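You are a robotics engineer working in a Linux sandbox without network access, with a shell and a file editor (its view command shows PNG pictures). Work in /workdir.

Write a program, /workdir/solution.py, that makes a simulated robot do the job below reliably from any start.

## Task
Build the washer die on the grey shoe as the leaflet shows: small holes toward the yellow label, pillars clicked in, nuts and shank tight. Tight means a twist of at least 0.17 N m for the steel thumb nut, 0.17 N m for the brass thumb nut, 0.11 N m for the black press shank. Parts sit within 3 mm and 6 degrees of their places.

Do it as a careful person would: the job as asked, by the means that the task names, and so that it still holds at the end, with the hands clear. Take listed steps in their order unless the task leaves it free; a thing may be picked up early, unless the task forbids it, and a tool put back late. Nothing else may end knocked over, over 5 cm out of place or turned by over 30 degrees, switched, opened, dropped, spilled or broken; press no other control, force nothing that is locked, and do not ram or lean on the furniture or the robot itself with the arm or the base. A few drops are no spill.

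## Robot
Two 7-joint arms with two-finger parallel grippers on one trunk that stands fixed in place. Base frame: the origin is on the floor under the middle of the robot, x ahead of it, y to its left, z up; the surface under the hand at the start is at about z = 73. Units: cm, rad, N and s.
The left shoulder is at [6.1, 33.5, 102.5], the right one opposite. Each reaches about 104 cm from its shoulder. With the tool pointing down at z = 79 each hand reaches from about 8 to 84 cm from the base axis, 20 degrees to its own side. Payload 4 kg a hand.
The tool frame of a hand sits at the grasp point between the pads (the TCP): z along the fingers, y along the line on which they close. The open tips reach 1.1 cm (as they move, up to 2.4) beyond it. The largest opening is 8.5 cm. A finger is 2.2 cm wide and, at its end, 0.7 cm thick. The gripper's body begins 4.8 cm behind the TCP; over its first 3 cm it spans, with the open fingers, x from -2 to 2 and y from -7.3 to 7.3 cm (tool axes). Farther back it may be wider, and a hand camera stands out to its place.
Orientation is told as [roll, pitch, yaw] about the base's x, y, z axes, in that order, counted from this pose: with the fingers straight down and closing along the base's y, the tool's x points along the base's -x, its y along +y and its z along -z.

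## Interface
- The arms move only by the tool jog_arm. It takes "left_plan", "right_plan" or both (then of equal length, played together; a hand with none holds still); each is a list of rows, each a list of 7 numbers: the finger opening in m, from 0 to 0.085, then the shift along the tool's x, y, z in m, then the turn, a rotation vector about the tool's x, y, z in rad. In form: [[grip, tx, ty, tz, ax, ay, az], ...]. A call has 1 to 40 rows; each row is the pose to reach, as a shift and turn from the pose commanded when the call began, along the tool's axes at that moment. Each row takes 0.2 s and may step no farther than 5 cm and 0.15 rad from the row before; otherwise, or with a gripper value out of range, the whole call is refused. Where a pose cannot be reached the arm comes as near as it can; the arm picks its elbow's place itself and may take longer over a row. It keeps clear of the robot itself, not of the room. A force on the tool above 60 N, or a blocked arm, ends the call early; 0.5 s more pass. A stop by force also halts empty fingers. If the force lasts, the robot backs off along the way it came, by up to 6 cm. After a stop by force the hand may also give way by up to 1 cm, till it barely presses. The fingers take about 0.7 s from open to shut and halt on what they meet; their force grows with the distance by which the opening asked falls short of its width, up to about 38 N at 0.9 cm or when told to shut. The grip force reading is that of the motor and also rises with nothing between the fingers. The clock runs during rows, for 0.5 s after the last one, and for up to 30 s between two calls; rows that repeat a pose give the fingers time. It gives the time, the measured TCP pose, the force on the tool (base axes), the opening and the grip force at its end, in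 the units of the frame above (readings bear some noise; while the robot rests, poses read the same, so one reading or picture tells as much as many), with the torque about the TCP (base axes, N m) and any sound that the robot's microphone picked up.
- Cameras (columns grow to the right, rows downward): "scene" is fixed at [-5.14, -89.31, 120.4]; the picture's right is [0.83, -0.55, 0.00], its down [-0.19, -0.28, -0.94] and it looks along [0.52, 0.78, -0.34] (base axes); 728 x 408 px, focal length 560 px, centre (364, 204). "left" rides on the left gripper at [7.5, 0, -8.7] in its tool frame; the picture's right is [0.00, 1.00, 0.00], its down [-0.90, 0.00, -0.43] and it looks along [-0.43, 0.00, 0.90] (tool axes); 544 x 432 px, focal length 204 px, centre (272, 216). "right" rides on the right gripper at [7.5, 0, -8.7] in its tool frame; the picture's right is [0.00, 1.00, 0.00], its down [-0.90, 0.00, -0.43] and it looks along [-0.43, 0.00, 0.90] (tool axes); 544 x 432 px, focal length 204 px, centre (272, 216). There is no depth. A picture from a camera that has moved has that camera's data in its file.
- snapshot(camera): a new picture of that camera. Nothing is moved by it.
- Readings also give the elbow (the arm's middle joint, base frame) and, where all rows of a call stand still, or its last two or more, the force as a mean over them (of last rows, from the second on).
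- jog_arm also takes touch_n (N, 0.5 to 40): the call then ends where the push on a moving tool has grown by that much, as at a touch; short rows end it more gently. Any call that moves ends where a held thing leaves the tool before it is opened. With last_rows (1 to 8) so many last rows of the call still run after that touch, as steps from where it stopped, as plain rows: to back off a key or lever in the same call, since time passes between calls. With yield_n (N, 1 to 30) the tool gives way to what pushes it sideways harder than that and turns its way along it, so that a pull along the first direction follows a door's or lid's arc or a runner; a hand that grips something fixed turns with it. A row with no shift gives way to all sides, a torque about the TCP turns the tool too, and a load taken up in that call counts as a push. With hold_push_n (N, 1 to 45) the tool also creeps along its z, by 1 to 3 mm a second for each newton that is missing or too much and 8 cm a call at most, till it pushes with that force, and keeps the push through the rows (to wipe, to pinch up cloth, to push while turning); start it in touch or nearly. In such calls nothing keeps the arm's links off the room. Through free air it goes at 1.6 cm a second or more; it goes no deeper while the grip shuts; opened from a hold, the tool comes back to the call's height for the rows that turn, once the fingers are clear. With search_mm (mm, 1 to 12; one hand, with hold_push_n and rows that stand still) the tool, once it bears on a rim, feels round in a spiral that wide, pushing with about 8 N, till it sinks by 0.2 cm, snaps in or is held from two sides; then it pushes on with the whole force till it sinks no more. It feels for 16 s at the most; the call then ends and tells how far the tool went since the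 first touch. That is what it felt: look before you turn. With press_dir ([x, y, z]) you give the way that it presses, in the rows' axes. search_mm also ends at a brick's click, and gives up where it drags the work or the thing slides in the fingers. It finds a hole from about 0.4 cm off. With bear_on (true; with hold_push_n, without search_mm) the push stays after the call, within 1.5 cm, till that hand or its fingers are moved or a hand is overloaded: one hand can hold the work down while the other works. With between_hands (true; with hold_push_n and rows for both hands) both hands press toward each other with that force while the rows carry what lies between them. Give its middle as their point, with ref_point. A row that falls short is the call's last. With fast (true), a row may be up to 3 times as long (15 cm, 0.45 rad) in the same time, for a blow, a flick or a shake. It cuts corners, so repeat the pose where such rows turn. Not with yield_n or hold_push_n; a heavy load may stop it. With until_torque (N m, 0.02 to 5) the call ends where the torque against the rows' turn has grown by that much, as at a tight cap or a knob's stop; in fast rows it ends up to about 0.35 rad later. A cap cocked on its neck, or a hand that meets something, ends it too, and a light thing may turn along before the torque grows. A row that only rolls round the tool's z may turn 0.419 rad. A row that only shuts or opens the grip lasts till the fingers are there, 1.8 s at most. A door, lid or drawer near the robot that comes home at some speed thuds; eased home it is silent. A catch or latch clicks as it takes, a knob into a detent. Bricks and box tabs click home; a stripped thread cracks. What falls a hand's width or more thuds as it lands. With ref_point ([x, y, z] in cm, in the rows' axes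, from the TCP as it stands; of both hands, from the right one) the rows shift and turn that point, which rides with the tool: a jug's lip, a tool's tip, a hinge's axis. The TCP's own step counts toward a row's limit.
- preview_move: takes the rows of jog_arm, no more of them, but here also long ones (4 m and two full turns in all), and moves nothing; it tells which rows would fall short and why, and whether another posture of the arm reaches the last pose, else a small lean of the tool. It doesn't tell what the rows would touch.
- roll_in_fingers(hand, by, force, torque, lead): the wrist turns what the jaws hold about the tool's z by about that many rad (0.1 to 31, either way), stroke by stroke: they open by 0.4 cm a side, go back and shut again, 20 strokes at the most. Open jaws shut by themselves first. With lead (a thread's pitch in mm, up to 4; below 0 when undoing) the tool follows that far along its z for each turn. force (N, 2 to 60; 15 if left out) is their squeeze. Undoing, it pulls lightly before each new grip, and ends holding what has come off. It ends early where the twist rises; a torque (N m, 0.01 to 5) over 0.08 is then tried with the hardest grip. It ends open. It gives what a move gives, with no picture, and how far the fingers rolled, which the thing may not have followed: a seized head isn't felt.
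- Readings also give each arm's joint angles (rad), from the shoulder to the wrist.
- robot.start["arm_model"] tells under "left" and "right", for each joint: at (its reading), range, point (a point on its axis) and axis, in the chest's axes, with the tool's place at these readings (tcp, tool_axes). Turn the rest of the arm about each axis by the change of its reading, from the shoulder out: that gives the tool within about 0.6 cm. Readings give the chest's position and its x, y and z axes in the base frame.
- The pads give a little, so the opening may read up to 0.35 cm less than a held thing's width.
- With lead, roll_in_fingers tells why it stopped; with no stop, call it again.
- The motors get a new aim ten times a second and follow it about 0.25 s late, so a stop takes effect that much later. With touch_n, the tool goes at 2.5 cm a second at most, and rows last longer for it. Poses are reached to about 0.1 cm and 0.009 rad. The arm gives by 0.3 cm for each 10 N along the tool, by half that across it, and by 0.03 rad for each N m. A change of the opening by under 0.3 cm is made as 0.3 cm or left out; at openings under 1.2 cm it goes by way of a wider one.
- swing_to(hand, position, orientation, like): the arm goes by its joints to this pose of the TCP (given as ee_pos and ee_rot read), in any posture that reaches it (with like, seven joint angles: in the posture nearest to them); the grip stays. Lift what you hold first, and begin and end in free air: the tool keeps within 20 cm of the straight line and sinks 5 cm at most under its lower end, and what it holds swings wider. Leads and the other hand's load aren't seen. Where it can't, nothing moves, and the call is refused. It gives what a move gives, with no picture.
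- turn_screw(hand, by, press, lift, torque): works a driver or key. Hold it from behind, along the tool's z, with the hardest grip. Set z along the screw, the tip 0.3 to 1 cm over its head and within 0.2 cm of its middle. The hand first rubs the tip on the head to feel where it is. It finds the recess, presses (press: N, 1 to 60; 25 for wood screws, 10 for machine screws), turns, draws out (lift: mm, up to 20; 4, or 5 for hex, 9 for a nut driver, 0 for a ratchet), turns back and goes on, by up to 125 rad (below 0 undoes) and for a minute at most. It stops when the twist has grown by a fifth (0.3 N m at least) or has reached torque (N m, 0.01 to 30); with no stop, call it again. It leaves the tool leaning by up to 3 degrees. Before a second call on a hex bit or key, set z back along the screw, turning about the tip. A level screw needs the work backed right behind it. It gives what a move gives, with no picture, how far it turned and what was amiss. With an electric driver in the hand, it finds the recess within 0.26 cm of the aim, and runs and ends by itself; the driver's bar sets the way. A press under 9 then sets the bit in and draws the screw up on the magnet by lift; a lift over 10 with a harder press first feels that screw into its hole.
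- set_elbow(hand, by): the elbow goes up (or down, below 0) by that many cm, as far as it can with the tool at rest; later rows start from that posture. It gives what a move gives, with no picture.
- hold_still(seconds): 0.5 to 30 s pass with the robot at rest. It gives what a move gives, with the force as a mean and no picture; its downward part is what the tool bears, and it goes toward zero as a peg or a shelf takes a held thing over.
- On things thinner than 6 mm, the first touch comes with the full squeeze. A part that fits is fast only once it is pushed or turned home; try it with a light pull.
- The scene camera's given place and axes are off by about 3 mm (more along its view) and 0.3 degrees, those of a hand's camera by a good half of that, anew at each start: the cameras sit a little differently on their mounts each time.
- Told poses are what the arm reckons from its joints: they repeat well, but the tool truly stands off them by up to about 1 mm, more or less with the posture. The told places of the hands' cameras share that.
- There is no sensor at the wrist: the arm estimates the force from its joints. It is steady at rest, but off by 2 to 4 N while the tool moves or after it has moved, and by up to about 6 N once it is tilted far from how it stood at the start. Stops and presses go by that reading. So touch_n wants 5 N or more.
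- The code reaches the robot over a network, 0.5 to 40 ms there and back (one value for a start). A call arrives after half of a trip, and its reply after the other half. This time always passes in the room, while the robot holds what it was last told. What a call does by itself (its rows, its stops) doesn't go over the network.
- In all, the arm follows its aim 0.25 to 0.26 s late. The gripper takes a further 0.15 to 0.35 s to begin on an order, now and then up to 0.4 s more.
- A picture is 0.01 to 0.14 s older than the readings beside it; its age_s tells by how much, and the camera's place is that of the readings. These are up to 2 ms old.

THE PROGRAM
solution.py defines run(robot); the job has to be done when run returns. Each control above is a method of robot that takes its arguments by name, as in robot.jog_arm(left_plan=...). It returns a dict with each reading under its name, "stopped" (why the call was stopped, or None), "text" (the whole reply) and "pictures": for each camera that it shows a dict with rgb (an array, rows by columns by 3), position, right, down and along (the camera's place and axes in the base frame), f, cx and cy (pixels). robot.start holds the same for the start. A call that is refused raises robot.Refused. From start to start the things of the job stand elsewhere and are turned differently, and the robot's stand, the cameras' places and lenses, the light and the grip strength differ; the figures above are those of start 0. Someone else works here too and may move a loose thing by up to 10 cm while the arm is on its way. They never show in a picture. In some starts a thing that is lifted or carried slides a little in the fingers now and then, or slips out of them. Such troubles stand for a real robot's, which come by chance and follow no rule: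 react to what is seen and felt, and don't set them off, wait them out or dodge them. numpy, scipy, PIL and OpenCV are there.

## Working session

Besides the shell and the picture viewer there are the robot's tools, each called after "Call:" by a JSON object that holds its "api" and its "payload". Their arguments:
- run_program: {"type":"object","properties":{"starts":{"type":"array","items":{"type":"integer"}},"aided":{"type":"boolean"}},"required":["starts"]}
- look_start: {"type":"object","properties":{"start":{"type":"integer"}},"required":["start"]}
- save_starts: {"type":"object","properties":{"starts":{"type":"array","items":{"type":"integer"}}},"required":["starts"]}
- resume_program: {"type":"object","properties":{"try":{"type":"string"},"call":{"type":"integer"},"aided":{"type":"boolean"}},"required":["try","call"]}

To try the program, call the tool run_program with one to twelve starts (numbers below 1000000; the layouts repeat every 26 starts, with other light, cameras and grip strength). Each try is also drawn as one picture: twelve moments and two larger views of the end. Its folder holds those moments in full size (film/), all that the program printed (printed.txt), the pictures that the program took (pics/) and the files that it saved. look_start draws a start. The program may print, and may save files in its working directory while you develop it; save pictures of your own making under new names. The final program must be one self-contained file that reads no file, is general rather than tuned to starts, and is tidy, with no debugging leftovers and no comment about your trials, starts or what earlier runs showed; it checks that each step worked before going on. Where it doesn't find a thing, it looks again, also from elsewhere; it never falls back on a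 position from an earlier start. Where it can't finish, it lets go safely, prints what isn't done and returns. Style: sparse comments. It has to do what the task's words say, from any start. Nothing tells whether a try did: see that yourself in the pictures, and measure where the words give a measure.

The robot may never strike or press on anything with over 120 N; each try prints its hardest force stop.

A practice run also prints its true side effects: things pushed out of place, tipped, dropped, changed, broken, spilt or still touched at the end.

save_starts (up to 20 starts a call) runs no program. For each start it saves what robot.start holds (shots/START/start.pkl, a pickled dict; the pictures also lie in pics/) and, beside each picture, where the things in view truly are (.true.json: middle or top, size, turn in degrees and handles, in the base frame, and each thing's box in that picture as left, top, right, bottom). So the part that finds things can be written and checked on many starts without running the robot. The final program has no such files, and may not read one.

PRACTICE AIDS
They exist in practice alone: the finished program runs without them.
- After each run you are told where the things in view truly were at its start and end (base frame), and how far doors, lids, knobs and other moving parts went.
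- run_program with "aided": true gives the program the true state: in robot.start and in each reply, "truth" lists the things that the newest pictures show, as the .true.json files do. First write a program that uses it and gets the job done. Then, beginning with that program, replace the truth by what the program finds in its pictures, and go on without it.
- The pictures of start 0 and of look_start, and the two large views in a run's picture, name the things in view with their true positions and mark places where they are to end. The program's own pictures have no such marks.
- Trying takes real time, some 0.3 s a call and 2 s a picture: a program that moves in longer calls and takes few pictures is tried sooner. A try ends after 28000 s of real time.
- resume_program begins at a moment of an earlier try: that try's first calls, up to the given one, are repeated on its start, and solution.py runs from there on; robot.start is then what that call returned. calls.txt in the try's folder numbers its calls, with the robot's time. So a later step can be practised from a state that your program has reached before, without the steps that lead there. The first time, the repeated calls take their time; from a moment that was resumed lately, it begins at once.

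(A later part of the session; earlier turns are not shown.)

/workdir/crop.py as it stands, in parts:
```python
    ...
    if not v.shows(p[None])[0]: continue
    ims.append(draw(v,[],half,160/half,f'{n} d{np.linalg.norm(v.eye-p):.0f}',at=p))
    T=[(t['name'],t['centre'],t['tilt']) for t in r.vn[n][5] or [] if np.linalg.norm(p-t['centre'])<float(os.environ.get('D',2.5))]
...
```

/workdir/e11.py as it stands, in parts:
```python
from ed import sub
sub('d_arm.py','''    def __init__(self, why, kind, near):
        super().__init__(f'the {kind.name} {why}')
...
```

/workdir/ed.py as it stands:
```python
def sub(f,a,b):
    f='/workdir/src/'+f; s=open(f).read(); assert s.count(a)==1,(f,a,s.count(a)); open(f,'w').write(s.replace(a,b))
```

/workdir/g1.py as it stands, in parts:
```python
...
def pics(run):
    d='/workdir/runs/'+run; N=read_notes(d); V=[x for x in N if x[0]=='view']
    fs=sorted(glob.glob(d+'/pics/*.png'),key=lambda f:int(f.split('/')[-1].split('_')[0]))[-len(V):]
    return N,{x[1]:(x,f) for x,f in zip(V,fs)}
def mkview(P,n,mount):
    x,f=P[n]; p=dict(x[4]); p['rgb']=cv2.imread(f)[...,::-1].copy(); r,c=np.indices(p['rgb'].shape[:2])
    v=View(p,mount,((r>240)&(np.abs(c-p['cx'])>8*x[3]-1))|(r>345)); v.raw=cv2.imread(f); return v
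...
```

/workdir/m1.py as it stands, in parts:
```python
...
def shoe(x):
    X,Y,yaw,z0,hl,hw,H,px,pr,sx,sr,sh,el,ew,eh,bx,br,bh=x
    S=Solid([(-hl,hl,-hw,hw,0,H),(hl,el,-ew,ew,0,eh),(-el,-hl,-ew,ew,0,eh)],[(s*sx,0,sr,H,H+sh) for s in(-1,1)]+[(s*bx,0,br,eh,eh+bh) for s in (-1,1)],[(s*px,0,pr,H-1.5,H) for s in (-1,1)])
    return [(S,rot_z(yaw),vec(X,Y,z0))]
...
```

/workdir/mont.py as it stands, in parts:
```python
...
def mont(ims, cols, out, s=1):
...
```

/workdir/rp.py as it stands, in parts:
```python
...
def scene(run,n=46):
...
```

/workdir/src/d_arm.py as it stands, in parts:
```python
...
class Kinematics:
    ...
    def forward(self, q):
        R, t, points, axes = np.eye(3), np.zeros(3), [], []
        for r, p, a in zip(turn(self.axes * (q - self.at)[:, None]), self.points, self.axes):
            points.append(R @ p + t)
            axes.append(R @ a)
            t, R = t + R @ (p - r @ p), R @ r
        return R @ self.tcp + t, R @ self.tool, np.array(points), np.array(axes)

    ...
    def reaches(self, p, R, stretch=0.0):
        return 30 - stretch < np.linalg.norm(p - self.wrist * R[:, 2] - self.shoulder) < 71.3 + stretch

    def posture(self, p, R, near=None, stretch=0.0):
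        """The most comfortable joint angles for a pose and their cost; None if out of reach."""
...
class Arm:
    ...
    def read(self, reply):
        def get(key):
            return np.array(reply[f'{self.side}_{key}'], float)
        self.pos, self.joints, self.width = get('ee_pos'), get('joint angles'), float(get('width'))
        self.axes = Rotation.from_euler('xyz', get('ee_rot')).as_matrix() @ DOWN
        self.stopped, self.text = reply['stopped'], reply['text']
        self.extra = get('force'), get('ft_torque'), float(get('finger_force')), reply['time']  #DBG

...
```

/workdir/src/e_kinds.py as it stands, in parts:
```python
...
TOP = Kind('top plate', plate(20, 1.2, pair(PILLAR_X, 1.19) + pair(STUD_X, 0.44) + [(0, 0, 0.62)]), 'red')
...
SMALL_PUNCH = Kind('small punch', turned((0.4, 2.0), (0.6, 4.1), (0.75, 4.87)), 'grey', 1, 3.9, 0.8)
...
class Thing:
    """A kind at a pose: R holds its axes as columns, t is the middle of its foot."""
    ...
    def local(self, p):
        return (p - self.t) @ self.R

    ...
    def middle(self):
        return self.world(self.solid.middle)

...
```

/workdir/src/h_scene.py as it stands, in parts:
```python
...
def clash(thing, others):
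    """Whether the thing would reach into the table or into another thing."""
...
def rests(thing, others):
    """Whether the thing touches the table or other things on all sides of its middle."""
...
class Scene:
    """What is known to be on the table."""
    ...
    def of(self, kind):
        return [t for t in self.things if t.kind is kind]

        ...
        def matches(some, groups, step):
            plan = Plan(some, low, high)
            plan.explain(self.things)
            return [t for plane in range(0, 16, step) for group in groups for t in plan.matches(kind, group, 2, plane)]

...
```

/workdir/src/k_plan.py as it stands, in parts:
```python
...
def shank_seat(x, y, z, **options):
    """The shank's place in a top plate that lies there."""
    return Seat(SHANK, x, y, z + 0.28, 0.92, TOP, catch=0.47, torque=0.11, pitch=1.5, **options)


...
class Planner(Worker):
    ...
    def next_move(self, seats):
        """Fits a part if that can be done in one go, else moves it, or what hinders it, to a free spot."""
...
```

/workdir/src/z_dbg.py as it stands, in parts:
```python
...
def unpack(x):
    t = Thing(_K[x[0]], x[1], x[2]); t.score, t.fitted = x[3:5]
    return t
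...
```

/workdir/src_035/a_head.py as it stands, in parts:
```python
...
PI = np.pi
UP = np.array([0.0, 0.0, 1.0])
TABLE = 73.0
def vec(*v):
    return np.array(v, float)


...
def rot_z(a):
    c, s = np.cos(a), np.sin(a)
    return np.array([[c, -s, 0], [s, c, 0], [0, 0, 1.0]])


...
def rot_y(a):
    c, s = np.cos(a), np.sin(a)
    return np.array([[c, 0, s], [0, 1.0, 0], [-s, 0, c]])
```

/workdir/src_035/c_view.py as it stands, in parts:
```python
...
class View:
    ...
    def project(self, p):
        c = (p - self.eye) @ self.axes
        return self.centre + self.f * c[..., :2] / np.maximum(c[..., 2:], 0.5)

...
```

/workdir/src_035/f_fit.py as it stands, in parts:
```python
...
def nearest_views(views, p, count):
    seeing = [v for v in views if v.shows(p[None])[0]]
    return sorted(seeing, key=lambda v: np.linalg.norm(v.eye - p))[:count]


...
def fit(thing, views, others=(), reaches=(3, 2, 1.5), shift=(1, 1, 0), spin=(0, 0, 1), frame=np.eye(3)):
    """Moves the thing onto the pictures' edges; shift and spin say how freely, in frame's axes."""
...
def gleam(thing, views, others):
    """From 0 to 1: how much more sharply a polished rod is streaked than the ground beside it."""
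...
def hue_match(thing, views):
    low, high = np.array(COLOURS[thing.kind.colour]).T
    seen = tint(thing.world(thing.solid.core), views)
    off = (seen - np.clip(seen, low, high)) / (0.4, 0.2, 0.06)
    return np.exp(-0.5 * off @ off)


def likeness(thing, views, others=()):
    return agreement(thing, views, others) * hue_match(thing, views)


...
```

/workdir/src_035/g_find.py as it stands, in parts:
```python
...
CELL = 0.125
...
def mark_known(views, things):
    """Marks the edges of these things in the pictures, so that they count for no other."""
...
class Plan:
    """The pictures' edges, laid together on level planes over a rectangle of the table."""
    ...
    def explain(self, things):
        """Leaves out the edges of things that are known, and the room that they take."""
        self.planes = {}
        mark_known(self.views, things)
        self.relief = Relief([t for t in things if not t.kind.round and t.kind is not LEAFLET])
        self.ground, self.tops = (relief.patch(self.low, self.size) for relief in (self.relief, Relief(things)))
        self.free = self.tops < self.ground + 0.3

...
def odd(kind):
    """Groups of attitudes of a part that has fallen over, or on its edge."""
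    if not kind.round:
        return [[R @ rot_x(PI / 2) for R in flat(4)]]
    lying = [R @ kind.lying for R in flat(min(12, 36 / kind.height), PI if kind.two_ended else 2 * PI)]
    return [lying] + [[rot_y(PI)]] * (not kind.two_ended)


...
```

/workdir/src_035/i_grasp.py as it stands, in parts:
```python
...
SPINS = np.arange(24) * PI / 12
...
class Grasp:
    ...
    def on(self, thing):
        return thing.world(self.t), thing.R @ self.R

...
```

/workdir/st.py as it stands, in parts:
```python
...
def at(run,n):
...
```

```bash
cd /workdir && cat st.py | head -30; grep -c "^refused" runs/0[2-3]*/log.txt | grep -v ":0"; cat > h1.py <<'EOF'
from st import *
import mock
R,job=at('036_start400',177)
arm=job.arms[1]
print(arm.joints, arm.pos, arm.axes[:,2])
top=job.scene.of(TOP)[0]
m=job.next_move([shank_seat(*job.scene.shoe.local(top.t), trial=True, fell_in=True)])
p,Rr=m.grasp.on(m.stance); print(p,Rr[:,2],Rr[:,0])
for h in (0,6.5): print(arm.kin.posture(p+UP*h,Rr,arm.joints), np.linalg.norm(p+UP*h-arm.kin.wrist*Rr[:,2]-arm.kin.shoulder))
print(arm.kin.range)
print(job.arms[0].kin.forward(job.arms[0].joints)[2])
print(arm.kin.forward(arm.kin.posture(p+UP*6.5,Rr,arm.joints)[0])[2])
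EOF
python3 h1.py
```

```text
# at(run, n): mock job in the state of the last checkpoint at or before call n
exec(open('/workdir/mock.py').read().split("if __name__")[0])
def at(run,n):
    s=int(run.split('start')[1]); R=Mock(pickle.load(open(f'/workdir/shots/{s if os.path.exists("/workdir/shots/%d"%s) else s%26}/start.pkl','rb'))); job=Job(R)
    x=max((x for x in read_notes(f'/workdir/runs/{run}') if x[0]=='state' and x[1]<=n),key=lambda x:x[1])
    _,_,things,mounts,done,side,arms,lost=x[:8]
    S=job.scene; S.things=[unpack(t) for t in things]; S.shoe,S.board=S.things[:2]
    for a,st in zip(job.arms,arms):
        q=a.kin.posture(st[0],st[1])[0]
        a.read(R.put(a.side,st[0],st[1],q)); a.aim,a.aim_axes,a.grip=st[:3]; a.width=R.st[a.side+'_width']=a.grip
        if st[4]:
            a.load=Grasp.__new__(Grasp); vars(a.load).update(st[4],kind=_K[st[4]['kind']]); R.hold=a.width=R.st[a.side+'_width']=a.load.width
        if a.side==side: job.active=a
    fitted=[t for t in S.things if t.fitted]
    for step,d in zip(job.steps,done):
        for s,(x,s.done) in zip(step,d):
            if x: s.thing=min((t for t in fitted if t.kind is s.kind),key=lambda t:np.linalg.norm(t.t-s.pose(S.shoe).t))
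    def loc(m): R.hold=m.grasp.width; return True
    job.locate=loc; job.search=lambda *a: None; job.survey=lambda: None; job.sits=lambda *a: True; job.regard=lambda *a: 0
    return R,job
runs/020_start45/log.txt:2
runs/020_start46/log.txt:1
runs/025_start71/log.txt:2
runs/035_start201/log.txt:2
runs/035_start202/log.txt:1
runs/035_start204/log.txt:1
runs/036_start400/log.txt:81
[ 0.81  1.12 -0.45  0.92  0.08  1.15  1.57] [34.18 26.2  79.94] [-0.28  0.16 -0.95]
[32.96 26.4  76.02] [ 0.75 -0.25 -0.61] [ 0.44 -0.49  0.75]
(array([ 1.38,  1.37, -0.41,  0.82,  1.26,  1.57, -2.61]), np.float64(0.35548636233605446)) 67.59721021923696
(array([ 1.37,  1.26, -0.42,  0.85,  1.24,  1.62, -2.55]), np.float64(0.3642330036299596)) 67.17018892991027
[[-3.05  3.05]
 [-2.2   2.2 ]
 [-3.05  3.05]
 [ 0.03  2.53]
 [-3.05  3.05]
 [-2.04  2.04]
 [-3.05  3.05]]
[[  5.99  33.    89.65]
 [  5.45  32.99 102.49]
 [  4.75  39.76 122.41]
 [  4.77  45.92 142.54]
 [ 24.18  45.8  134.92]
 [ 34.    46.01 130.95]
 [ 34.    46.   114.2 ]]
[[  6.01 -33.    89.65]
 [  6.54 -33.11 102.49]
 [ 11.08 -13.59 108.93]
 [ 14.42   6.08 115.63]
 [ 11.    24.54 106.55]
 [  9.55  33.9  101.8 ]
 [ 22.18  29.75  91.62]]
```

```bash
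cd /workdir && cat > e12.py <<'EOF'
from ed import sub
sub('d_arm.py','''        return 30 - stretch < np.linalg.norm(p - self.wrist * R[:, 2] - self.shoulder) < 71.3 + stretch
''','''        """Whether the wrist is within the arm's span, and clear of the other arm's shoulder."""
        x, y, z = p - self.wrist * R[:, 2] - self.shoulder
        clear = np.hypot(x, y + 2 * self.shoulder[1]) > 22
        return clear and 30 - stretch < np.sqrt(x * x + y * y + z * z) < 71.3 + stretch
''')
EOF
python3 e12.py; python3 h1.py | sed -n 2,4p; for s in 201 208 209; do echo == $s; grep -nE "FORCED DROP small punch" runs/035_start$s/log.txt; done; cat g1.py; n=$(grep -n "FORCED DROP small punch" runs/035_start201/log.txt | cut -d: -f1); tail -n +$n runs/035_start201/log.txt | grep -E "^(FORCED|MOVE|LOST|TROUBLE|search|faint|gone)|fallen|checkpoint|seen" | cut -c1-260 | head -50
```

```text
[35.39 25.56 76.28] [ 0.  0. -1.] [ 0.87 -0.5   0.  ]
(array([ 0.94,  1.13, -0.44,  0.94,  0.44,  1.14, -1.85]), np.float64(0.1984977356115771)) 65.6819109145874
(array([ 0.94,  1.06, -0.46,  0.89,  0.41,  1.27, -1.83]), np.float64(0.2042402141859057)) 66.46749688678705
== 201
1021:FORCED DROP small punch 1.43
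== 208
949:FORCED DROP small punch 0.87
== 209
1110:FORCED DROP small punch 0.63
# rectified crops of a plate in the pick / hold pictures:  g1.py KIND half RUN_start...
import sys,glob
for f in sorted(glob.glob('/workdir/src/[a-y]*.py'))+['/workdir/src/z_dbg.py']: exec(compile(open(f).read(),f,'exec'))
from mont import mont
def pics(run):
    d='/workdir/runs/'+run; N=read_notes(d); V=[x for x in N if x[0]=='view']
    fs=sorted(glob.glob(d+'/pics/*.png'),key=lambda f:int(f.split('/')[-1].split('_')[0]))[-len(V):]
    return N,{x[1]:(x,f) for x,f in zip(V,fs)}
def mkview(P,n,mount):
    x,f=P[n]; p=dict(x[4]); p['rgb']=cv2.imread(f)[...,::-1].copy(); r,c=np.indices(p['rgb'].shape[:2])
    v=View(p,mount,((r>240)&(np.abs(c-p['cx'])>8*x[3]-1))|(r>345)); v.raw=cv2.imread(f); return v
if __name__=='__main__':
  L=[]; h=float(sys.argv[2])
  for run in sys.argv[3:]:
    N,P=pics(run)
    E=[x for x in N if x[0] in('pick','hold','seated') and x[7] and x[7][0]==sys.argv[1]]
    k=max(i for i,x in enumerate(E) if x[0]=='pick')
    for x in (E[k],E[k+1],E[-1]):
        v=mkview(P,x[1],x[5]); t=unpack(x[7]); g=np.linspace(-h,h,210); X,Y=np.meshgrid(g,g)
        uv=v.project(t.world(np.stack([X,Y,0*X+t.kind.height],-1))).astype(np.float32)
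        im=cv2.remap(v.raw,uv[...,0],uv[...,1],cv2.INTER_CUBIC); cv2.putText(im,run[-3:]+x[0],(2,14),0,.5,(0,255,0)); L.append(im)
  mont(L,6,'/workdir/v/a.png')
FORCED DROP small punch 1.43
LOST the small punch slipped out
  checkpoint 753 rss 278
  fallen [<small punch [55.62 16.81 73.36] tilt 86 yaw 177.7 s 0.17>, <small punch [55.52 16.78 73.41] tilt 87 yaw -179.1 s 0.16>, <small punch [56.35 16.41 74.26] tilt 105 yaw -174.1 s 0.08>]
search 15 [] missing ['small punch']
faint [] missing ['small punch']
  fallen [<small punch [65.88 13.8  82.39] tilt 5 yaw -0.1 s 0.07>, <small punch [66.05 13.28 83.17] tilt 23 yaw 0.3 s 0.05>, <small punch [65.99 13.73 82.79] tilt 5 yaw 0.1 s 0.04>]
search 24 [] missing ['small punch']
faint [] missing ['small punch']
  fallen [<small punch [93.56 13.78 75.66] tilt 2 yaw -0.0 s 0.25>, <small punch [65.88 13.8  82.39] tilt 5 yaw -0.1 s 0.07>, <small punch [66.05 13.28 83.17] tilt 23 yaw 0.3 s 0.05>]
search 200 [<small punch [ 41.72 -53.87  73.63] tilt 86 yaw 91.5 s 0.29>] missing []
faint [<small punch [ 41.72 -53.87  73.63] tilt 86 yaw 91.5 s 0.29>] missing []
faint [<small punch [90.47 28.3  73.63] tilt 86 yaw 95.3 s 0.23>] missing []
faint [<small punch [ 31.72 -45.98  73.63] tilt 86 yaw -85.5 s 0.19>, <small punch [47.58 19.14 73.63] tilt 86 yaw -92.6 s 0.19>] missing ['small punch']
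  checkpoint 901 rss 278
MOVE <small punch [47.52 19.14 73.63] tilt 86 yaw -93.6 s 0.26> left <small punch [52.    6.   75.44] tilt 0 yaw 45.0 s 0.00> cost 5.59 slant -0.85 across 0 low 3.9 play 1.8
  seen <small punch [47.87 18.76 73.63] tilt 86 yaw -102.3 s 0.09> moved [ 0.35 -0.38 -0.  ]
LOST the small punch is not where it was
  checkpoint 905 rss 278
  fallen [<small punch [61.66 13.3  74.81] tilt 63 yaw -3.6 s 0.54>, <small punch [59.41 13.83 75.43] tilt 2 yaw 0.0 s 0.13>, <small punch [64.43 13.57 84.56] tilt 14 yaw -1.2 s 0.08>]
search 15 [<small punch [61.66 13.3  74.81] tilt 63 yaw -3.6 s 0.54>] missing []
faint [] missing []
  checkpoint 913 rss 278
MOVE <small punch [61.66 13.3  74.81] tilt 63 yaw -3.6 s 0.54> left <small punch [50.78  3.89 73.75] tilt 90 yaw -120.0 s 0.00> cost 4.99 slant 1.2 across -0.7 low 0.67 play 1.8
  seen <small punch [61.61 13.44 74.81] tilt 63 yaw 0.2 s 0.48> moved [-0.05  0.14  0.  ]
  checkpoint 930 rss 278
MOVE <small punch [50.82  3.87 73.75] tilt 90 yaw -120.0 s 1.00> left <small punch [52.    4.   75.44] tilt 0 yaw -120.0 s 0.00> cost 3.36 slant 0.68 across -0.7 low 1.69 play 1.8
  seen <small punch [50.97  3.67 73.75] tilt 90 yaw -144.7 s 0.43> moved [ 0.15 -0.2  -0.  ]
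  checkpoint 949 rss 278
MOVE <small punch [52.08  4.01 75.44] tilt 0 yaw -120.0 s 1.00> left seat cost 1.62 slant 0 across 0 low 3.9 play 1.8
  seen <small punch [52.73  4.08 75.44] tilt 0 yaw -120.1 s 0.02> moved [0.65 0.07 0.  ]
LOST the small punch is not where it was
  checkpoint 953 rss 278
  fallen [<small punch [52.    4.06 75.35] tilt 179 yaw -180.0 s 0.29>, <small punch [55.2  16.73 73.72] tilt 93 yaw 1.5 s 0.14>, <small punch [51.85  3.86 75.52] tilt 170 yaw -179.1 s 0.13>]
search 15 [] missing ['small punch']
faint [<small punch [52.04  4.06 75.43] tilt 180 yaw -180.0 s 0.31>, <small punch [52.04  4.06 75.43] tilt 180 yaw -180.0 s 0.31>] missing ['small punch']
faint [<small punch [52.04  4.08 75.43] tilt 180 yaw -180.0 s 0.34>, <small punch [52.04  4.08 75.43] tilt 180 yaw -180.0 s 0.34>] missing ['small punch']
  fallen [<small punch [52.02  4.07 75.44] tilt 179 yaw 180.0 s 0.28>, <small punch [ 30.63 -15.28  73.35] tilt 89 yaw 97.9 s 0.18>, <small punch [ 30.62 -15.29  73.34] tilt 89 yaw 75.3 s 0.18>]
search 24 [] missing ['small punch']
faint [<small punch [52.05  4.08 75.43] tilt 180 yaw -180.0 s 0.31>, <small punch [52.05  4.08 75.43] tilt 180 yaw -180.0 s 0.31>] missing ['small punch']
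faint [<small punch [52.06  4.07 75.43] tilt 180 yaw -180.0 s 0.33>, <small punch [52.06  4.07 75.43] tilt 180 yaw -180.0 s 0.33>] missing ['small punch']
  fallen [<small punch [92.24  1.01 75.11] tilt 166 yaw -179.4 s 0.07>, <small punch [66.21 13.96 82.86] tilt 11 yaw 0.5 s 0.06>, <small punch [ 58.97 -56.27  73.98] tilt 74 yaw 87.2 s 0.04>]
search 200 [<small punch [ 42.52 -61.43  73.63] tilt 86 yaw -87.6 s 0.30>] missing []
faint [<small punch [ 42.52 -61.43  73.63] tilt 86 yaw -87.6 s 0.30>] missing []
faint [<small punch [ 42.07 -60.78  73.63] tilt 86 yaw 92.3 s 0.31>] missing []
  checkpoint 1090 rss 281
MOVE <small punch [ 42.07 -60.78  73.63] tilt 86 yaw 92.3 s 0.31> right <small punch [50.   -6.   75.44] tilt 0 yaw 150.0 s 0.00> cost 3.44 slant 0.68 across -0.7 low 1.69 play 1.8
  seen <small punch [ 42.52 -60.74  73.63] tilt 86 yaw 84.9 s 0.20> moved [ 0.45  0.04 -0.  ]
LOST the small punch was not between the fingers
  checkpoint 1103 rss 281
```

```bash
cd /workdir && cat > h2.py <<'EOF'
# crops round a point: h2.py RUN x,y,z half n...   (n or a-b)
exec(open('g1.py').read().split("if __name__")[0])
run=sys.argv[1]; N,P=pics(run); L=[]
st=[x for x in N if x[0]=='state'][-1]
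p=None
for a in sys.argv[3:]:
    if ',' in a: p=vec(*map(float,a.split(','))); continue
    lo,hi=(list(map(int,a.split('-')))*2)[:2] if '-' not in a else map(int,a.split('-'))
    for n in sorted(k for k in P if lo<=k<=hi):
        v=mkview(P,n,st[3][P[n][0][2]=='right']); u=v.project(p[None])[0]; h=float(sys.argv[2])*204/np.linalg.norm(v.eye-p)
        if not(0<u[0]<544 and 0<u[1]<345): continue
        g=np.linspace(-h,h,210); X,Y=np.meshgrid(g+u[0],g+u[1]); im=cv2.remap(v.raw,X.astype('f4'),Y.astype('f4'),cv2.INTER_CUBIC)
        cv2.putText(im,f'{n} d{np.linalg.norm(v.eye-p):.0f}',(2,14),0,.5,(0,255,0)); L.append(im)
mont(L[:24],6,'/workdir/v/a.png'); print(len(L))
EOF
python3 h2.py 035_start201 6 61.6,13.3,74.8 753-775 905-917 50.9,3.8,73.7 930-935 52,4,75.4 949-972; cat src/f_fit.py | sed -n 60,160p
```

```text
25


def edge_match(view, p, t, coiled=False):
    """Per point: its place in the picture, its direction there, and from -1 to 1 how an edge runs along."""
    uv = view.project(p)
    d = view.project(p + 0.02 * t) - uv
    x, y = unit(d).T
    field = view.directions(uv, coiled)
    return uv, d, field[:, 0] * (y * y - x * x) - field[:, 1] * 2 * x * y


def agreement(thing, views, others=()):
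    """From 0 to 1: how much of the thing's outline, on all its sides, lies on the pictures' edges."""
    total, count = np.zeros(4), np.zeros(4)
    heading = np.arctan2(thing.R[1, 2], thing.R[0, 2]) if thing.kind.round and thing.tilt % PI > 1 else thing.yaw
    for view in views:
        p, t = seen_edges(thing, view, others)
        if len(p) > 3:
            uv, d, match = edge_match(view, p, t, thing.solid.coiled)
            known = sample(view.known, uv, cv2.INTER_NEAREST)
            x, y, _ = (np.cross(t, unit(p - view.eye)) @ rot_z(heading)).T
            out = (p - thing.middle) @ rot_z(heading)
            side = np.where(abs(x) > abs(y), out[:, 0] > 0, 2 + (out[:, 1] > 0))
            length = np.hypot(*d.T)
            total += np.bincount(side, match * length * (1 - known), 4)
            count += np.bincount(side, length * (1 - 0.7 * known), 4)
    if not count.any():
        return 0.0
    mean = total.sum() / count.sum()
    spare = 0.05 * count.sum()
    score = 0.6 * mean + 0.4 * ((total + spare * mean) / (count + spare)).min()
    if thing.kind in POLISHED and abs(thing.R[2, 2]) < 0.5:
        return 0.6 * score + 0.9 * gleam(thing, views, others)
    return score


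def gleam(thing, views, others):
    """From 0 to 1: how much more sharply a polished rod is streaked than the ground beside it."""
    rates = [0.0]
    for view in views:
        p, t = seen_edges(thing, view, others)
        side = np.abs(t @ thing.R[:, 2]) > 0.9
        p, t = p[side], t[side]
        out = (thing.local(p) * (1, 1, 0)) @ thing.R.T
        lines = [p - share * out for share in (0.25, 0.55, 0.85)] + [p + gap * unit(out) for gap in (0.45, 0.8)]
        if len(p):
            uv, _, match = edge_match(view, np.vstack(lines), np.vstack([t] * 5))
            streaks, known = np.maximum(match, 0).reshape(5, -1) ** 5, sample(view.known, uv).reshape(5, -1)
            rates += list(streaks[:3].mean(0) * (1 - known[:3].max(0)) - streaks[3:].mean(0))
    return max(0.0, np.mean(rates))


def tint(points, views):
    """Lightness, yellowness and redness at these points, as logarithms over the pictures' grey."""
    seen = [np.log((sample(v.image, v.project(points[v.shows(points)])) + 4) / v.grey) for v in views]
    r, g, b = np.vstack(seen + [np.zeros((1, 3))]).T
    yellow = (r + g) / 2 - b
    return np.median([(r + g + b) / 3, yellow, r - g - 0.36 * yellow], axis=1)


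def hue_match(thing, views):
    low, high = np.array(COLOURS[thing.kind.colour]).T
    seen = tint(thing.world(thing.solid.core), views)
    off = (seen - np.clip(seen, low, high)) / (0.4, 0.2, 0.06)
    return np.exp(-0.5 * off @ off)


def likeness(thing, views, others=()):
    return agreement(thing, views, others) * hue_match(thing, views)


def calibrate(things, views, mounts):
    """Fits the cameras' mounts together with things that lie flat on the table."""
    n = 3 * len(things)
    prior = np.r_[np.ones(n), np.tile([0.25, 0.25, 0.3, 0.004, 0.004, 0.004], len(mounts))]
    for reach in (8, 8, 6, 5, 4, 3, 2.5, 2, 1.5):
        blocks = []
        for view, (i, thing) in itertools.product(views, enumerate(things)):
            if np.linalg.norm(view.eye - thing.middle) > 40:
                continue
            p, t = seen_edges(thing, view)
            if len(p) < 10:
                continue
            rate, offset, strength = edge_rows(view, p, t, reach)
            block = np.zeros((len(p), len(prior) + 2))
            block[:, 3 * i:3 * i + 3] = np.c_[rate[:, :2], np.cross(p - thing.t, rate)[:, 2]]
            k = n + 6 * [m is view.mount for m in mounts].index(True)
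            block[:, k:k + 6] = -np.c_[rate @ view.told_axes, np.cross(p - view.eye, rate) @ view.axes]
            block[:, -2:] = np.c_[offset, strength * 0.2]
            blocks.append(block)
        rows = np.vstack(blocks)
        step = robust_step(rows[:, :-2], rows[:, -2], rows[:, -1], prior, np.r_[np.zeros(n), np.ravel(mounts)],
                           0.3 * reach)
        for thing, (x, y, a) in zip(things, step[:n].reshape(-1, 3)):
            thing.t, thing.R = thing.t + (x, y, 0), rot_z(a) @ thing.R
        for mount, change in zip(mounts, step[n:].reshape(-1, 6)):
            mount += change
        for view in views:
            view.update()
```

View /workdir/v/a.png

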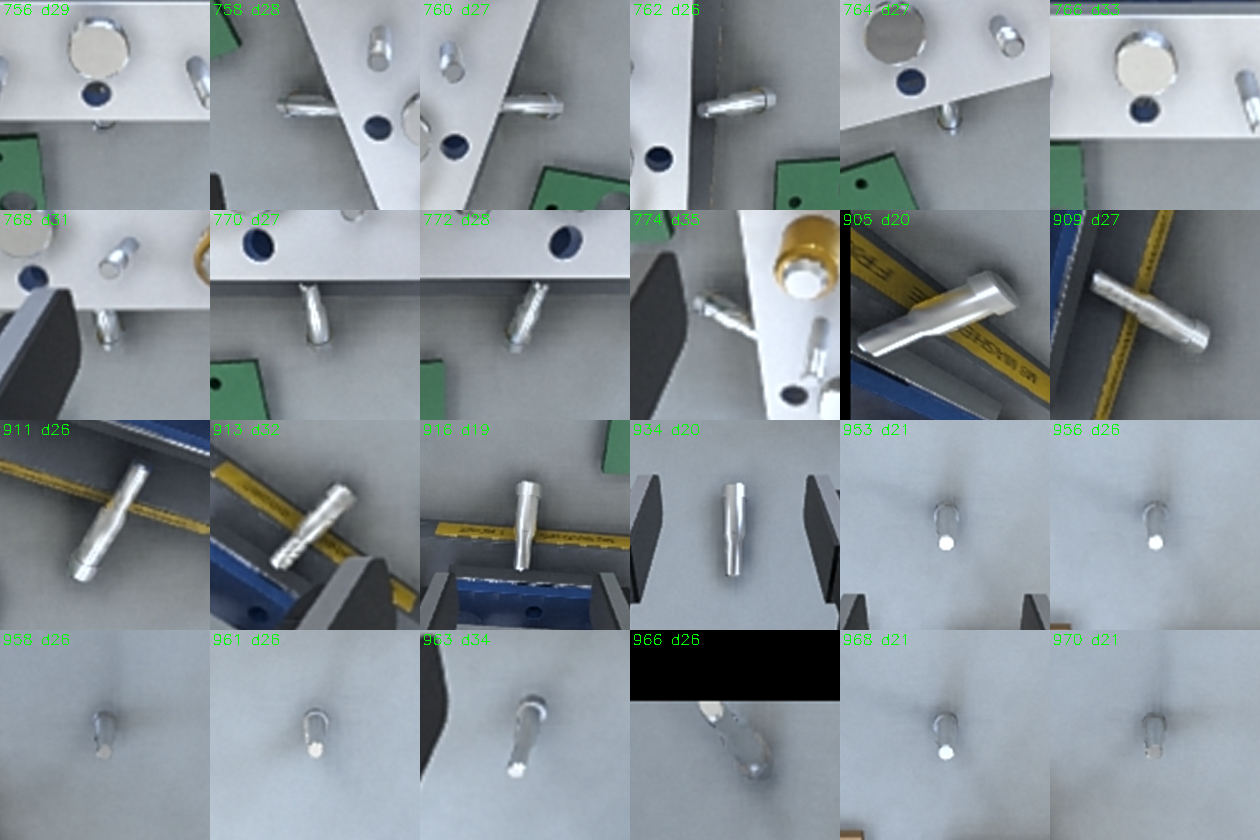

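```bash
cd /workdir && for s in 208 209; do echo == $s; n=$(grep -n "FORCED DROP small punch" runs/035_start$s/log.txt | cut -d: -f1); tail -n +$n runs/035_start$s/log.txt | grep -E "^(FORCED|MOVE|LOST|TROUBLE|search|gone)|fallen|checkpoint|seen" | sed 's/small punch/sp/g' | cut -c1-190 | head -16; done; python3 h2.py 035_start208 6 55.7,-1.8,81.6 691-716; sed -n 1,189p src/g_find.py
```

```text
== 208
FORCED DROP sp 0.87
LOST the sp slipped out
  checkpoint 691 rss 256
  fallen [<sp [56.69 -1.03 82.84] tilt 21 yaw 0.0 s 0.04>, <sp [69.53 -4.76 76.05] tilt 168 yaw 179.7 s 0.03>, <sp [55.4  -1.34 83.01] tilt 17 yaw -0.9 s 0.03>]
search 15 [] missing ['sp']
  fallen [<sp [78.02 -4.77 75.42] tilt 161 yaw -178.1 s 0.06>, <sp [56.69 -1.05 82.86] tilt 20 yaw 0.0 s 0.04>, <sp [55.85 -1.88 82.65] tilt 27 yaw -0.3 s 0.04>]
search 24 [] missing ['sp']
  fallen [<sp [78.66 -5.4  75.11] tilt 177 yaw -180.0 s 0.13>, <sp [78.83 -7.33 75.27] tilt 177 yaw -179.9 s 0.08>, <sp [56.69 -1.05 82.86] tilt 20 yaw 0.0 s 0.04>]
search 200 [<sp [ 25.25 -63.71  73.63] tilt 86 yaw -3.5 s 0.26>] missing []
  checkpoint 821 rss 265
MOVE <sp [ 26.08 -63.76  73.63] tilt 86 yaw -2.9 s 0.25> right <sp [ 40.   -36.    75.44] tilt 0 yaw 165.0 s 0.00> cost 3.73 slant 0.68 across -0.7 low 1.69 play 1.8
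  seen <sp [ 26.18 -63.99  73.63] tilt 86 yaw -5.4 s 0.27> moved [ 0.1  -0.23 -0.  ]
LOST the sp was not between the fingers
  checkpoint 832 rss 265
  fallen [<sp [ 37.97 -63.48  75.24] tilt 9 yaw 0.8 s 0.10>, <sp [ 38.01 -63.49  75.24] tilt 10 yaw 0.3 s 0.10>, <sp [ 40.05 -63.46  75.41] tilt 10 yaw 1.4 s 0.09>]
search 15 [] missing ['sp']
== 209
FORCED DROP sp 0.63
LOST the sp slipped out
  checkpoint 815 rss 290
  fallen [<sp [56.18 -1.51 80.63] tilt 175 yaw 180.0 s 0.11>, <sp [55.98 -0.37 84.22] tilt 163 yaw 179.8 s 0.11>, <sp [41.7  13.2  73.73] tilt 103 yaw 92.2 s 0.11>]
search 15 [] missing ['sp']
  fallen [<sp [62.21 27.02 73.26] tilt 88 yaw -158.7 s 0.19>, <sp [62.17 26.8  73.72] tilt 70 yaw -161.3 s 0.13>, <sp [62.04 26.81 73.86] tilt 92 yaw -166.1 s 0.11>]
search 24 [] missing ['sp']
  fallen [<sp [ 64.25 -59.15  73.44] tilt 90 yaw 66.6 s 0.15>, <sp [ 64.25 -59.14  73.46] tilt 92 yaw -97.4 s 0.15>, <sp [ 64.25 -58.82  74.05] tilt 69 yaw 88.5 s 0.14>]
search 200 [<sp [ 32.75 -58.95  73.63] tilt 86 yaw 84.9 s 0.25>] missing []
  checkpoint 948 rss 290
MOVE slide <sp [61.98 26.98 73.66] tilt 86 yaw -158.9 s 0.21> left [ 6.06 -3.5   0.  ] 0.07
  checkpoint 955 rss 290
MOVE <sp [68.22 23.57 73.66] tilt 86 yaw -158.9 s 0.21> left <sp [46.78 25.89 73.75] tilt 90 yaw -120.0 s 0.00> cost 3.99 slant 1.2 across -0.3 low 1.04 play 1.8
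  seen <sp [68.16 23.48 73.66] tilt 86 yaw -157.0 s 0.37> moved [-0.06 -0.1  -0.  ]
  checkpoint 972 rss 290
MOVE <sp [46.81 25.86 73.75] tilt 90 yaw -120.0 s 1.00> left <sp [46.   26.   75.44] tilt 0 yaw -150.0 s 0.00> cost 3.57 slant 0.68 across -0.7 low 1.69 play 1.8
10
# ---------------------------------------------------------------- finding

AREA = (22, -64), (101, 58)
CELL = 0.125
PLANE_STEP = 0.9


class Relief:
    """The height of the given things over the table, on a grid."""

    LOW = vec(5, -85)

    def __init__(self, things):
        grid = np.full((1360, 880), TABLE, np.float32)
        lumps = [thing.world(lump) for thing in things for lump in thing.solid.lumps]
        for p in sorted(lumps, key=lambda p: p[:, 2].max()):
            outline = cv2.convexHull(np.round((p[:, :2] - self.LOW) / CELL * 16).astype(np.int32))
            cv2.fillConvexPoly(grid, outline, max(TABLE, p[:, 2].max()), shift=4)
        self.grids = {0: grid}

    def at(self, p, margin=0.0):
        """The greatest height within the margin of each point."""
        n = int(round(margin / CELL))
        if n not in self.grids:
            self.grids[n] = cv2.dilate(self.grids[0], cv2.getStructuringElement(cv2.MORPH_ELLIPSE, (2 * n + 1,) * 2))
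        i = np.clip(np.round((p[..., :2] - self.LOW) / CELL).astype(int), 0, (879, 1359))
        return self.grids[n][i[..., 1], i[..., 0]]

    def patch(self, low, size):
        i, j = np.round((low - self.LOW) / CELL).astype(int)
        return self.grids[0][j:j + size[1], i:i + size[0]].copy()


def mark_known(views, things):
    """Marks the edges of these things in the pictures, so that they count for no other."""
    for view in views:
        view.known[:] = 0
        for thing in things:
            if np.linalg.norm(view.eye - thing.middle) < 45 + thing.solid.radius:
                p, t = seen_edges(thing, view)
                ends = view.project(p[:, None] + t[:, None] * vec(-1, 1)[:, None] * thing.solid.pitch * 0.8)
                cv2.polylines(view.known, list(np.round(ends).astype(np.int32)), False, 1, 2)


class Plan:
    """The pictures' edges, laid together on level planes over a rectangle of the table."""

    def __init__(self, views, low, high, spread=1):
        self.views, self.low, self.spread = views, np.array(low, float), spread
        self.size = np.ceil((np.array(high) - low) / CELL / 2).astype(int) * 2
        self.old = ()  # planes over the whole table with edges that are not to count
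        self.explain([])

    def explain(self, things):
        """Leaves out the edges of things that are known, and the room that they take."""
        self.planes = {}
        mark_known(self.views, things)
        self.relief = Relief([t for t in things if not t.kind.round and t.kind is not LEAFLET])
        self.ground, self.tops = (relief.patch(self.low, self.size) for relief in (self.relief, Relief(things)))
        self.free = self.tops < self.ground + 0.3

    def plane(self, level, coiled):
        """The edge directions on the plane that many steps over the table."""
        if (level, coiled) not in self.planes:
            z = TABLE + 0.35 + level * PLANE_STEP
            total = np.zeros((*self.size[::-1], 2), np.float32)
            weight = np.full(self.size[::-1], 0.03, np.float32)
            for v in self.views:
                h = self.spread * (v.eye[2] - z)
                i0, i1 = (np.clip((v.eye[:2] + s * h - self.low) / CELL, 0, self.size).astype(int) for s in (-1, 1))
                if (i1 - i0).min() < 4:
                    continue
                corner = vec(*(self.low + i0 * CELL), z) - v.eye
                K = np.array([[v.f, 0, v.centre[0]], [0, v.f, v.centre[1]], [0, 0, 1]])
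                H = K @ v.axes.T @ np.c_[[CELL, 0, 0], [0, CELL, 0], corner]
                image, mask = (cv2.warpPerspective(a, H, (i1 - i0).tolist(), flags=mode | cv2.WARP_INVERSE_MAP)
                               for a, mode in ((v.layer(coiled), cv2.INTER_LINEAR),
                                               (v.usable * (2 - v.known), cv2.INTER_NEAREST)))
                x, y = (corner[k] + np.arange(i1[k] - i0[k]) * CELL for k in (0, 1))
                w = np.outer(np.exp(-2.5 * (y / h) ** 2), np.exp(-2.5 * (x / h) ** 2)).astype(np.float32)
                window = np.s_[i0[1]:i1[1], i0[0]:i1[0]]
                field = edge_directions(image, EDGE_FLOOR * min(1.0, CELL * v.f / h))
                total[window] += field * (w * (mask == 2))[..., None]
                weight[window] += w * mask * np.float32(0.5)
            total /= weight[..., None]
            if 0 <= level < len(self.old) and not coiled:
                old = cv2.warpAffine(self.old[level].astype(np.float32), np.c_[np.eye(2), (AREA[0] - self.low) / CELL],
                                     self.size.tolist())
                total *= 1 - np.clip((total * old).sum(-1) / ((total ** 2).sum(-1) + 1e-4), 0, 1)[..., None]
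            self.planes[level, coiled] = total.astype(np.float16)
        return self.planes[level, coiled]

    def field(self, height, coiled):
        """The edge directions at a height over whatever is known to lie there."""
        levels = np.round((self.ground + height - TABLE - 0.35) / PLANE_STEP).astype(np.int8)
        field = np.zeros((*levels.shape, 2), np.float32)
        for level in np.unique(levels[self.free]):
            here = self.free & (levels == level)
            field[here] = self.plane(level, coiled)[here]
        return field

    def matches(self, kind, attitudes, count, plane=None):
        """The best places for a kind's outline as seen from above: on what is known, or in the plane given."""
        solid, up = Thing(kind, attitudes[0], UP).solid, attitudes[0][2]
        scale = 1 if solid.radius < 2 or len(attitudes) == 1 else 2
        cell = CELL * scale
        heights = (solid.points - solid.middle) @ up
        level = heights.max() * (abs(up[2]) if kind.round else 1)
        if up[2] > 0.5 and not kind.round:
            level = heights.min() + kind.height * (kind is not LEAFLET)
        if plane is None:
            field, ground, free = self.field(level - heights.min(), solid.coiled), self.ground, self.free
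        else:
            field = self.plane(plane, solid.coiled).astype(np.float32)
            ground = np.full_like(self.ground, TABLE + 0.35 + plane * PLANE_STEP - level + heights.min())
            highest = ndimage.maximum_filter(self.tops, int(2 * solid.radius / CELL))
            free = (ground > TABLE - 0.5) & (ground < highest + 1)
        field = cv2.split(cv2.resize(field, None, fx=1 / scale, fy=1 / scale, interpolation=cv2.INTER_AREA))
        points, tangents = solid.edges(solid.middle + 500 * up)
        near = np.abs((points - solid.middle) @ up - level) < (0.7 if abs(up[2]) < 0.5 else 0.25)
        points, tangents = points[near] - solid.middle, tangents[near]
        share = np.full(len(points), 1 / ((tangents @ attitudes[0].T)[:, :2] ** 2).sum())
        if solid.outline:
            # A straight edge that runs on past both ends is no such part.
            side, step = tangents[:, 2] > 0.5, UP * (kind.height + 0.5)
            points = np.vstack([points, points[side] + step, points[side] - step])
            tangents = np.vstack([tangents, tangents[side], tangents[side]])
            share = np.r_[share, -0.4 * share[side], -0.4 * share[side]]
        half = int(np.linalg.norm(points, axis=1).max() / cell) + 3
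        best = np.zeros(field[0].shape, np.float32)
        which = np.zeros(best.shape, np.uint8)
        for n, R in enumerate(attitudes):
            p, t = points @ R.T, tangents @ R.T
            weights = np.c_[t[:, 1] ** 2 - t[:, 0] ** 2, -2 * t[:, 0] * t[:, 1]] * share[:, None]
            kernel = np.zeros((2 * half + 1, 2 * half + 1, 2), np.float32)
            i = np.round(p[:, :2] / cell).astype(int) + half
            np.add.at(kernel, (i[:, 1], i[:, 0]), weights)
            kernel = cv2.split(cv2.GaussianBlur(kernel, (0, 0), 0.5))
            score = sum(cv2.filter2D(f, -1, k, borderType=cv2.BORDER_CONSTANT) for f, k in zip(field, kernel))
            which[score > best] = n
            best = np.maximum(best, score)
        best *= free[::scale, ::scale]
        peaks = np.argwhere((best == ndimage.maximum_filter(best, int(2.0 / cell))) & (best > 0.08))
        found = []
        for j, i in sorted(peaks, key=lambda k: -best[k[0], k[1]])[:count]:
            R = attitudes[which[j, i]]
            place = self.low + (vec(i, j) + (scale - 1) / 4) * cell
            middle = vec(*place, ground[j * scale, i * scale] - heights.min())
            found.append(Thing(kind, R, middle - R @ solid.middle))
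            found[-1].score = best[j, i]
        return found


def flat(step, span=PI):
    return [rot_z(a) for a in np.arange(0, span - 1e-6, np.radians(step))]


def plain(kind):
    return [flat(360 if kind.round else 4)]


def odd(kind):
    """Groups of attitudes of a part that has fallen over, or on its edge."""
    if not kind.round:
        return [[R @ rot_x(PI / 2) for R in flat(4)]]
    lying = [R @ kind.lying for R in flat(min(12, 36 / kind.height), PI if kind.two_ended else 2 * PI)]
    return [lying] + [[rot_y(PI)]] * (not kind.two_ended)


def askew(thing):
    """A pose and others tipped from it, to start fits from."""
    if not thing.on_edge:
        tips = itertools.product(thing.R.T[int(thing.tilt > 1):2], (0.35, -0.35))
        return [thing.copy()] + [thing.tilted(angle * axis) for axis, angle in tips]
    tilts = (1.5, 1.15, 0.8) + (1.9, 2.3) * (thing.kind is HOLDER)
    return [side.leaning(tilt) for side in (thing, thing.reversed()) for tilt in tilts]


def shortlist(things, views, count):
    """The best so many of the things whose colour the pictures bear out; those in a crowd count for less."""
    chosen, things = [], list(things)
    places, scores = np.array([t.middle for t in things]), vec(*(t.score for t in things))
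    while len(chosen) < count and scores.any():
        k = scores.argmax()
        scores[k] = 0
        if hue_match(things[k], nearest_views(views, places[k], 3)) > 0.1:
            chosen.append(things[k])
            scores[np.linalg.norm(places - places[k], axis=1) < 15] *= 0.93
    return chosen
```

View /workdir/v/a.png

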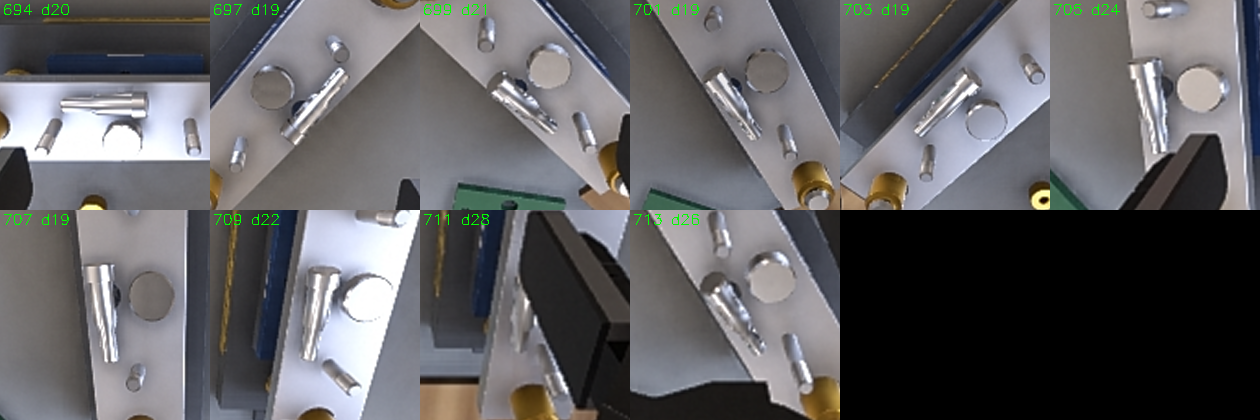

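```bash
cd /workdir && cat > h3.py <<'EOF'
exec(open('/workdir/g1.py').read().split("if __name__")[0])
def episode(run,a,b):
    N,P=pics(run); st=max((x for x in N if x[0]=='state' and x[1]<=a),key=lambda x:x[1])
    S=Scene(); S.things=[unpack(t) for t in st[2]]; S.shoe,S.board=S.things[:2]
    V=[mkview(P,n,st[3][P[n][0][2]=='right']) for n in sorted(P) if a<n<=b]
    return S,V
def oracle(kind,p,S,V,tilts=(PI/2,)):
    close=nearest_views(V,p,4); mark_known(close,S.things); out=[]
    for a in SPINS:
      for tl in tilts:
        R=rot_z(a)@rot_y(tl); t=Thing(kind,R,p-R@kind.solid.middle)
        fit(t,close,S.things,(8,5,3,2,1.5),(1,1,1),(.3,.3,.3)); t.score=likeness(t,close,S.things); out.append(t)
    out.sort(key=lambda t:-t.score); b=out[0]; o=next(t for t in out if t.R[:,2]@b.R[:,2]<0)
    print('oracle',b,b.R[:,2],'hue',hue_match(b,close),'gleam',gleam(b,close,S.things),'clash',clash(b,S.things),'rests',rests(b,S.things),'| twin',o)
    return b
if __name__=='__main__':
    for run,a,b,p,tl in (('035_start208',691,703,vec(55.7,-1.8,81.6),(PI/2,)),('035_start201',753,766,vec(61.6,13.3,74.8),(1.1,2.04)),('035_start209',815,840,vec(62,27,73.7),(PI/2,))):
        S,V=episode(run,a,b); print(len(V)); t=oracle(SMALL_PUNCH,p,S,V,tl)
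        plan=Plan(V,p[:2]-15,p[:2]+15); plan.explain(S.things)
        m=plan.matches(SMALL_PUNCH,odd(SMALL_PUNCH)[0],40); print([(i,x) for i,x in enumerate(m) if np.linalg.norm((x.middle-p)[:2])<2.5], m[0], m[8])
        i=np.round((t.middle[:2]-plan.low)/CELL).astype(int); print('free',plan.free[i[1],i[0]],plan.ground[i[1],i[0]],plan.tops[i[1],i[0]])
        pl=int(round((p[2]-TABLE-.35)/.9)); m=plan.matches(SMALL_PUNCH,odd(SMALL_PUNCH)[0],4,pl); print(m)
EOF
python3 h3.py 2>&1 | sed 's/small punch/sp/g' | cut -c1-330
```

```text
5
oracle <sp [55.53 -1.71 81.69] tilt 105 yaw 87.3 s 0.13> [-0.09 -0.96 -0.26] hue 1.0 gleam 0.0 clash False rests True | twin <sp [55.67 -1.84 81.57] tilt 85 yaw 90.9 s 0.12>
[(0, <sp [55.76 -1.74 81.63] tilt 86 yaw -93.9 s 0.21>), (1, <sp [56.01 -2.74 81.63] tilt 86 yaw -86.5 s 0.20>), (7, <sp [57.26  0.01 81.63] tilt 86 yaw -12.6 s 0.16>)] <sp [55.76 -1.74 81.63] tilt 86 yaw -93.9 s 0.21> <sp [ 44.01 -13.99  74.43] tilt 86 yaw 37.0 s 0.15>
free True 81.0 81.0
[<sp [ 58.26 -12.49  81.39] tilt 86 yaw 7.4 s 0.25>, <sp [ 55.26 -12.49  81.39] tilt 86 yaw 7.4 s 0.22>, <sp [55.76 -1.74 81.39] tilt 86 yaw -93.9 s 0.21>, <sp [59.26 -6.49 81.39] tilt 86 yaw 96.1 s 0.20>]
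6
oracle <sp [61.71 13.13 74.61] tilt 74 yaw 0.4 s 0.46> [ 0.96 -0.01  0.28] hue 1.0 gleam 0.27260440586175994 clash True rests False | twin <sp [61.96 13.24 74.22] tilt 90 yaw -93.9 s 0.30>
[(2, <sp [61.16 13.61 73.63] tilt 86 yaw 7.4 s 0.23>)] <sp [55.41 16.61 73.63] tilt 86 yaw 170.0 s 0.25> <sp [61.41  9.61 73.63] tilt 86 yaw 103.5 s 0.18>
free True 73.0 73.0
[<sp [59.41 20.11 75.09] tilt 86 yaw 103.5 s 0.23>, <sp [55.16 16.11 75.09] tilt 86 yaw 177.4 s 0.22>, <sp [61.41  6.61 75.09] tilt 86 yaw -93.9 s 0.21>, <sp [66.41 -0.39 75.09] tilt 86 yaw 162.6 s 0.20>]
10
oracle <sp [61.91 27.5  73.19] tilt 101 yaw 45.3 s 0.04> [-0.7  -0.69 -0.2 ] hue 1.0 gleam 0.0 clash True rests True | twin <sp [61.95 27.58 73.04] tilt 96 yaw 166.8 s 0.03>
[(0, <sp [62.06 26.81 73.63] tilt 86 yaw -167.8 s 0.31>)] <sp [62.06 26.81 73.63] tilt 86 yaw -167.8 s 0.31> <sp [65.31 29.81 73.63] tilt 86 yaw 88.7 s 0.19>
free True 74.2 74.2
[<sp [62.31 27.06 73.29] tilt 86 yaw -160.4 s 0.36>, <sp [53.81 39.56 73.29] tilt 86 yaw -86.5 s 0.27>, <sp [57.56 30.81 73.29] tilt 86 yaw -49.5 s 0.23>, <sp [58.31 28.56 73.29] tilt 86 yaw -49.5 s 0.22>]
```

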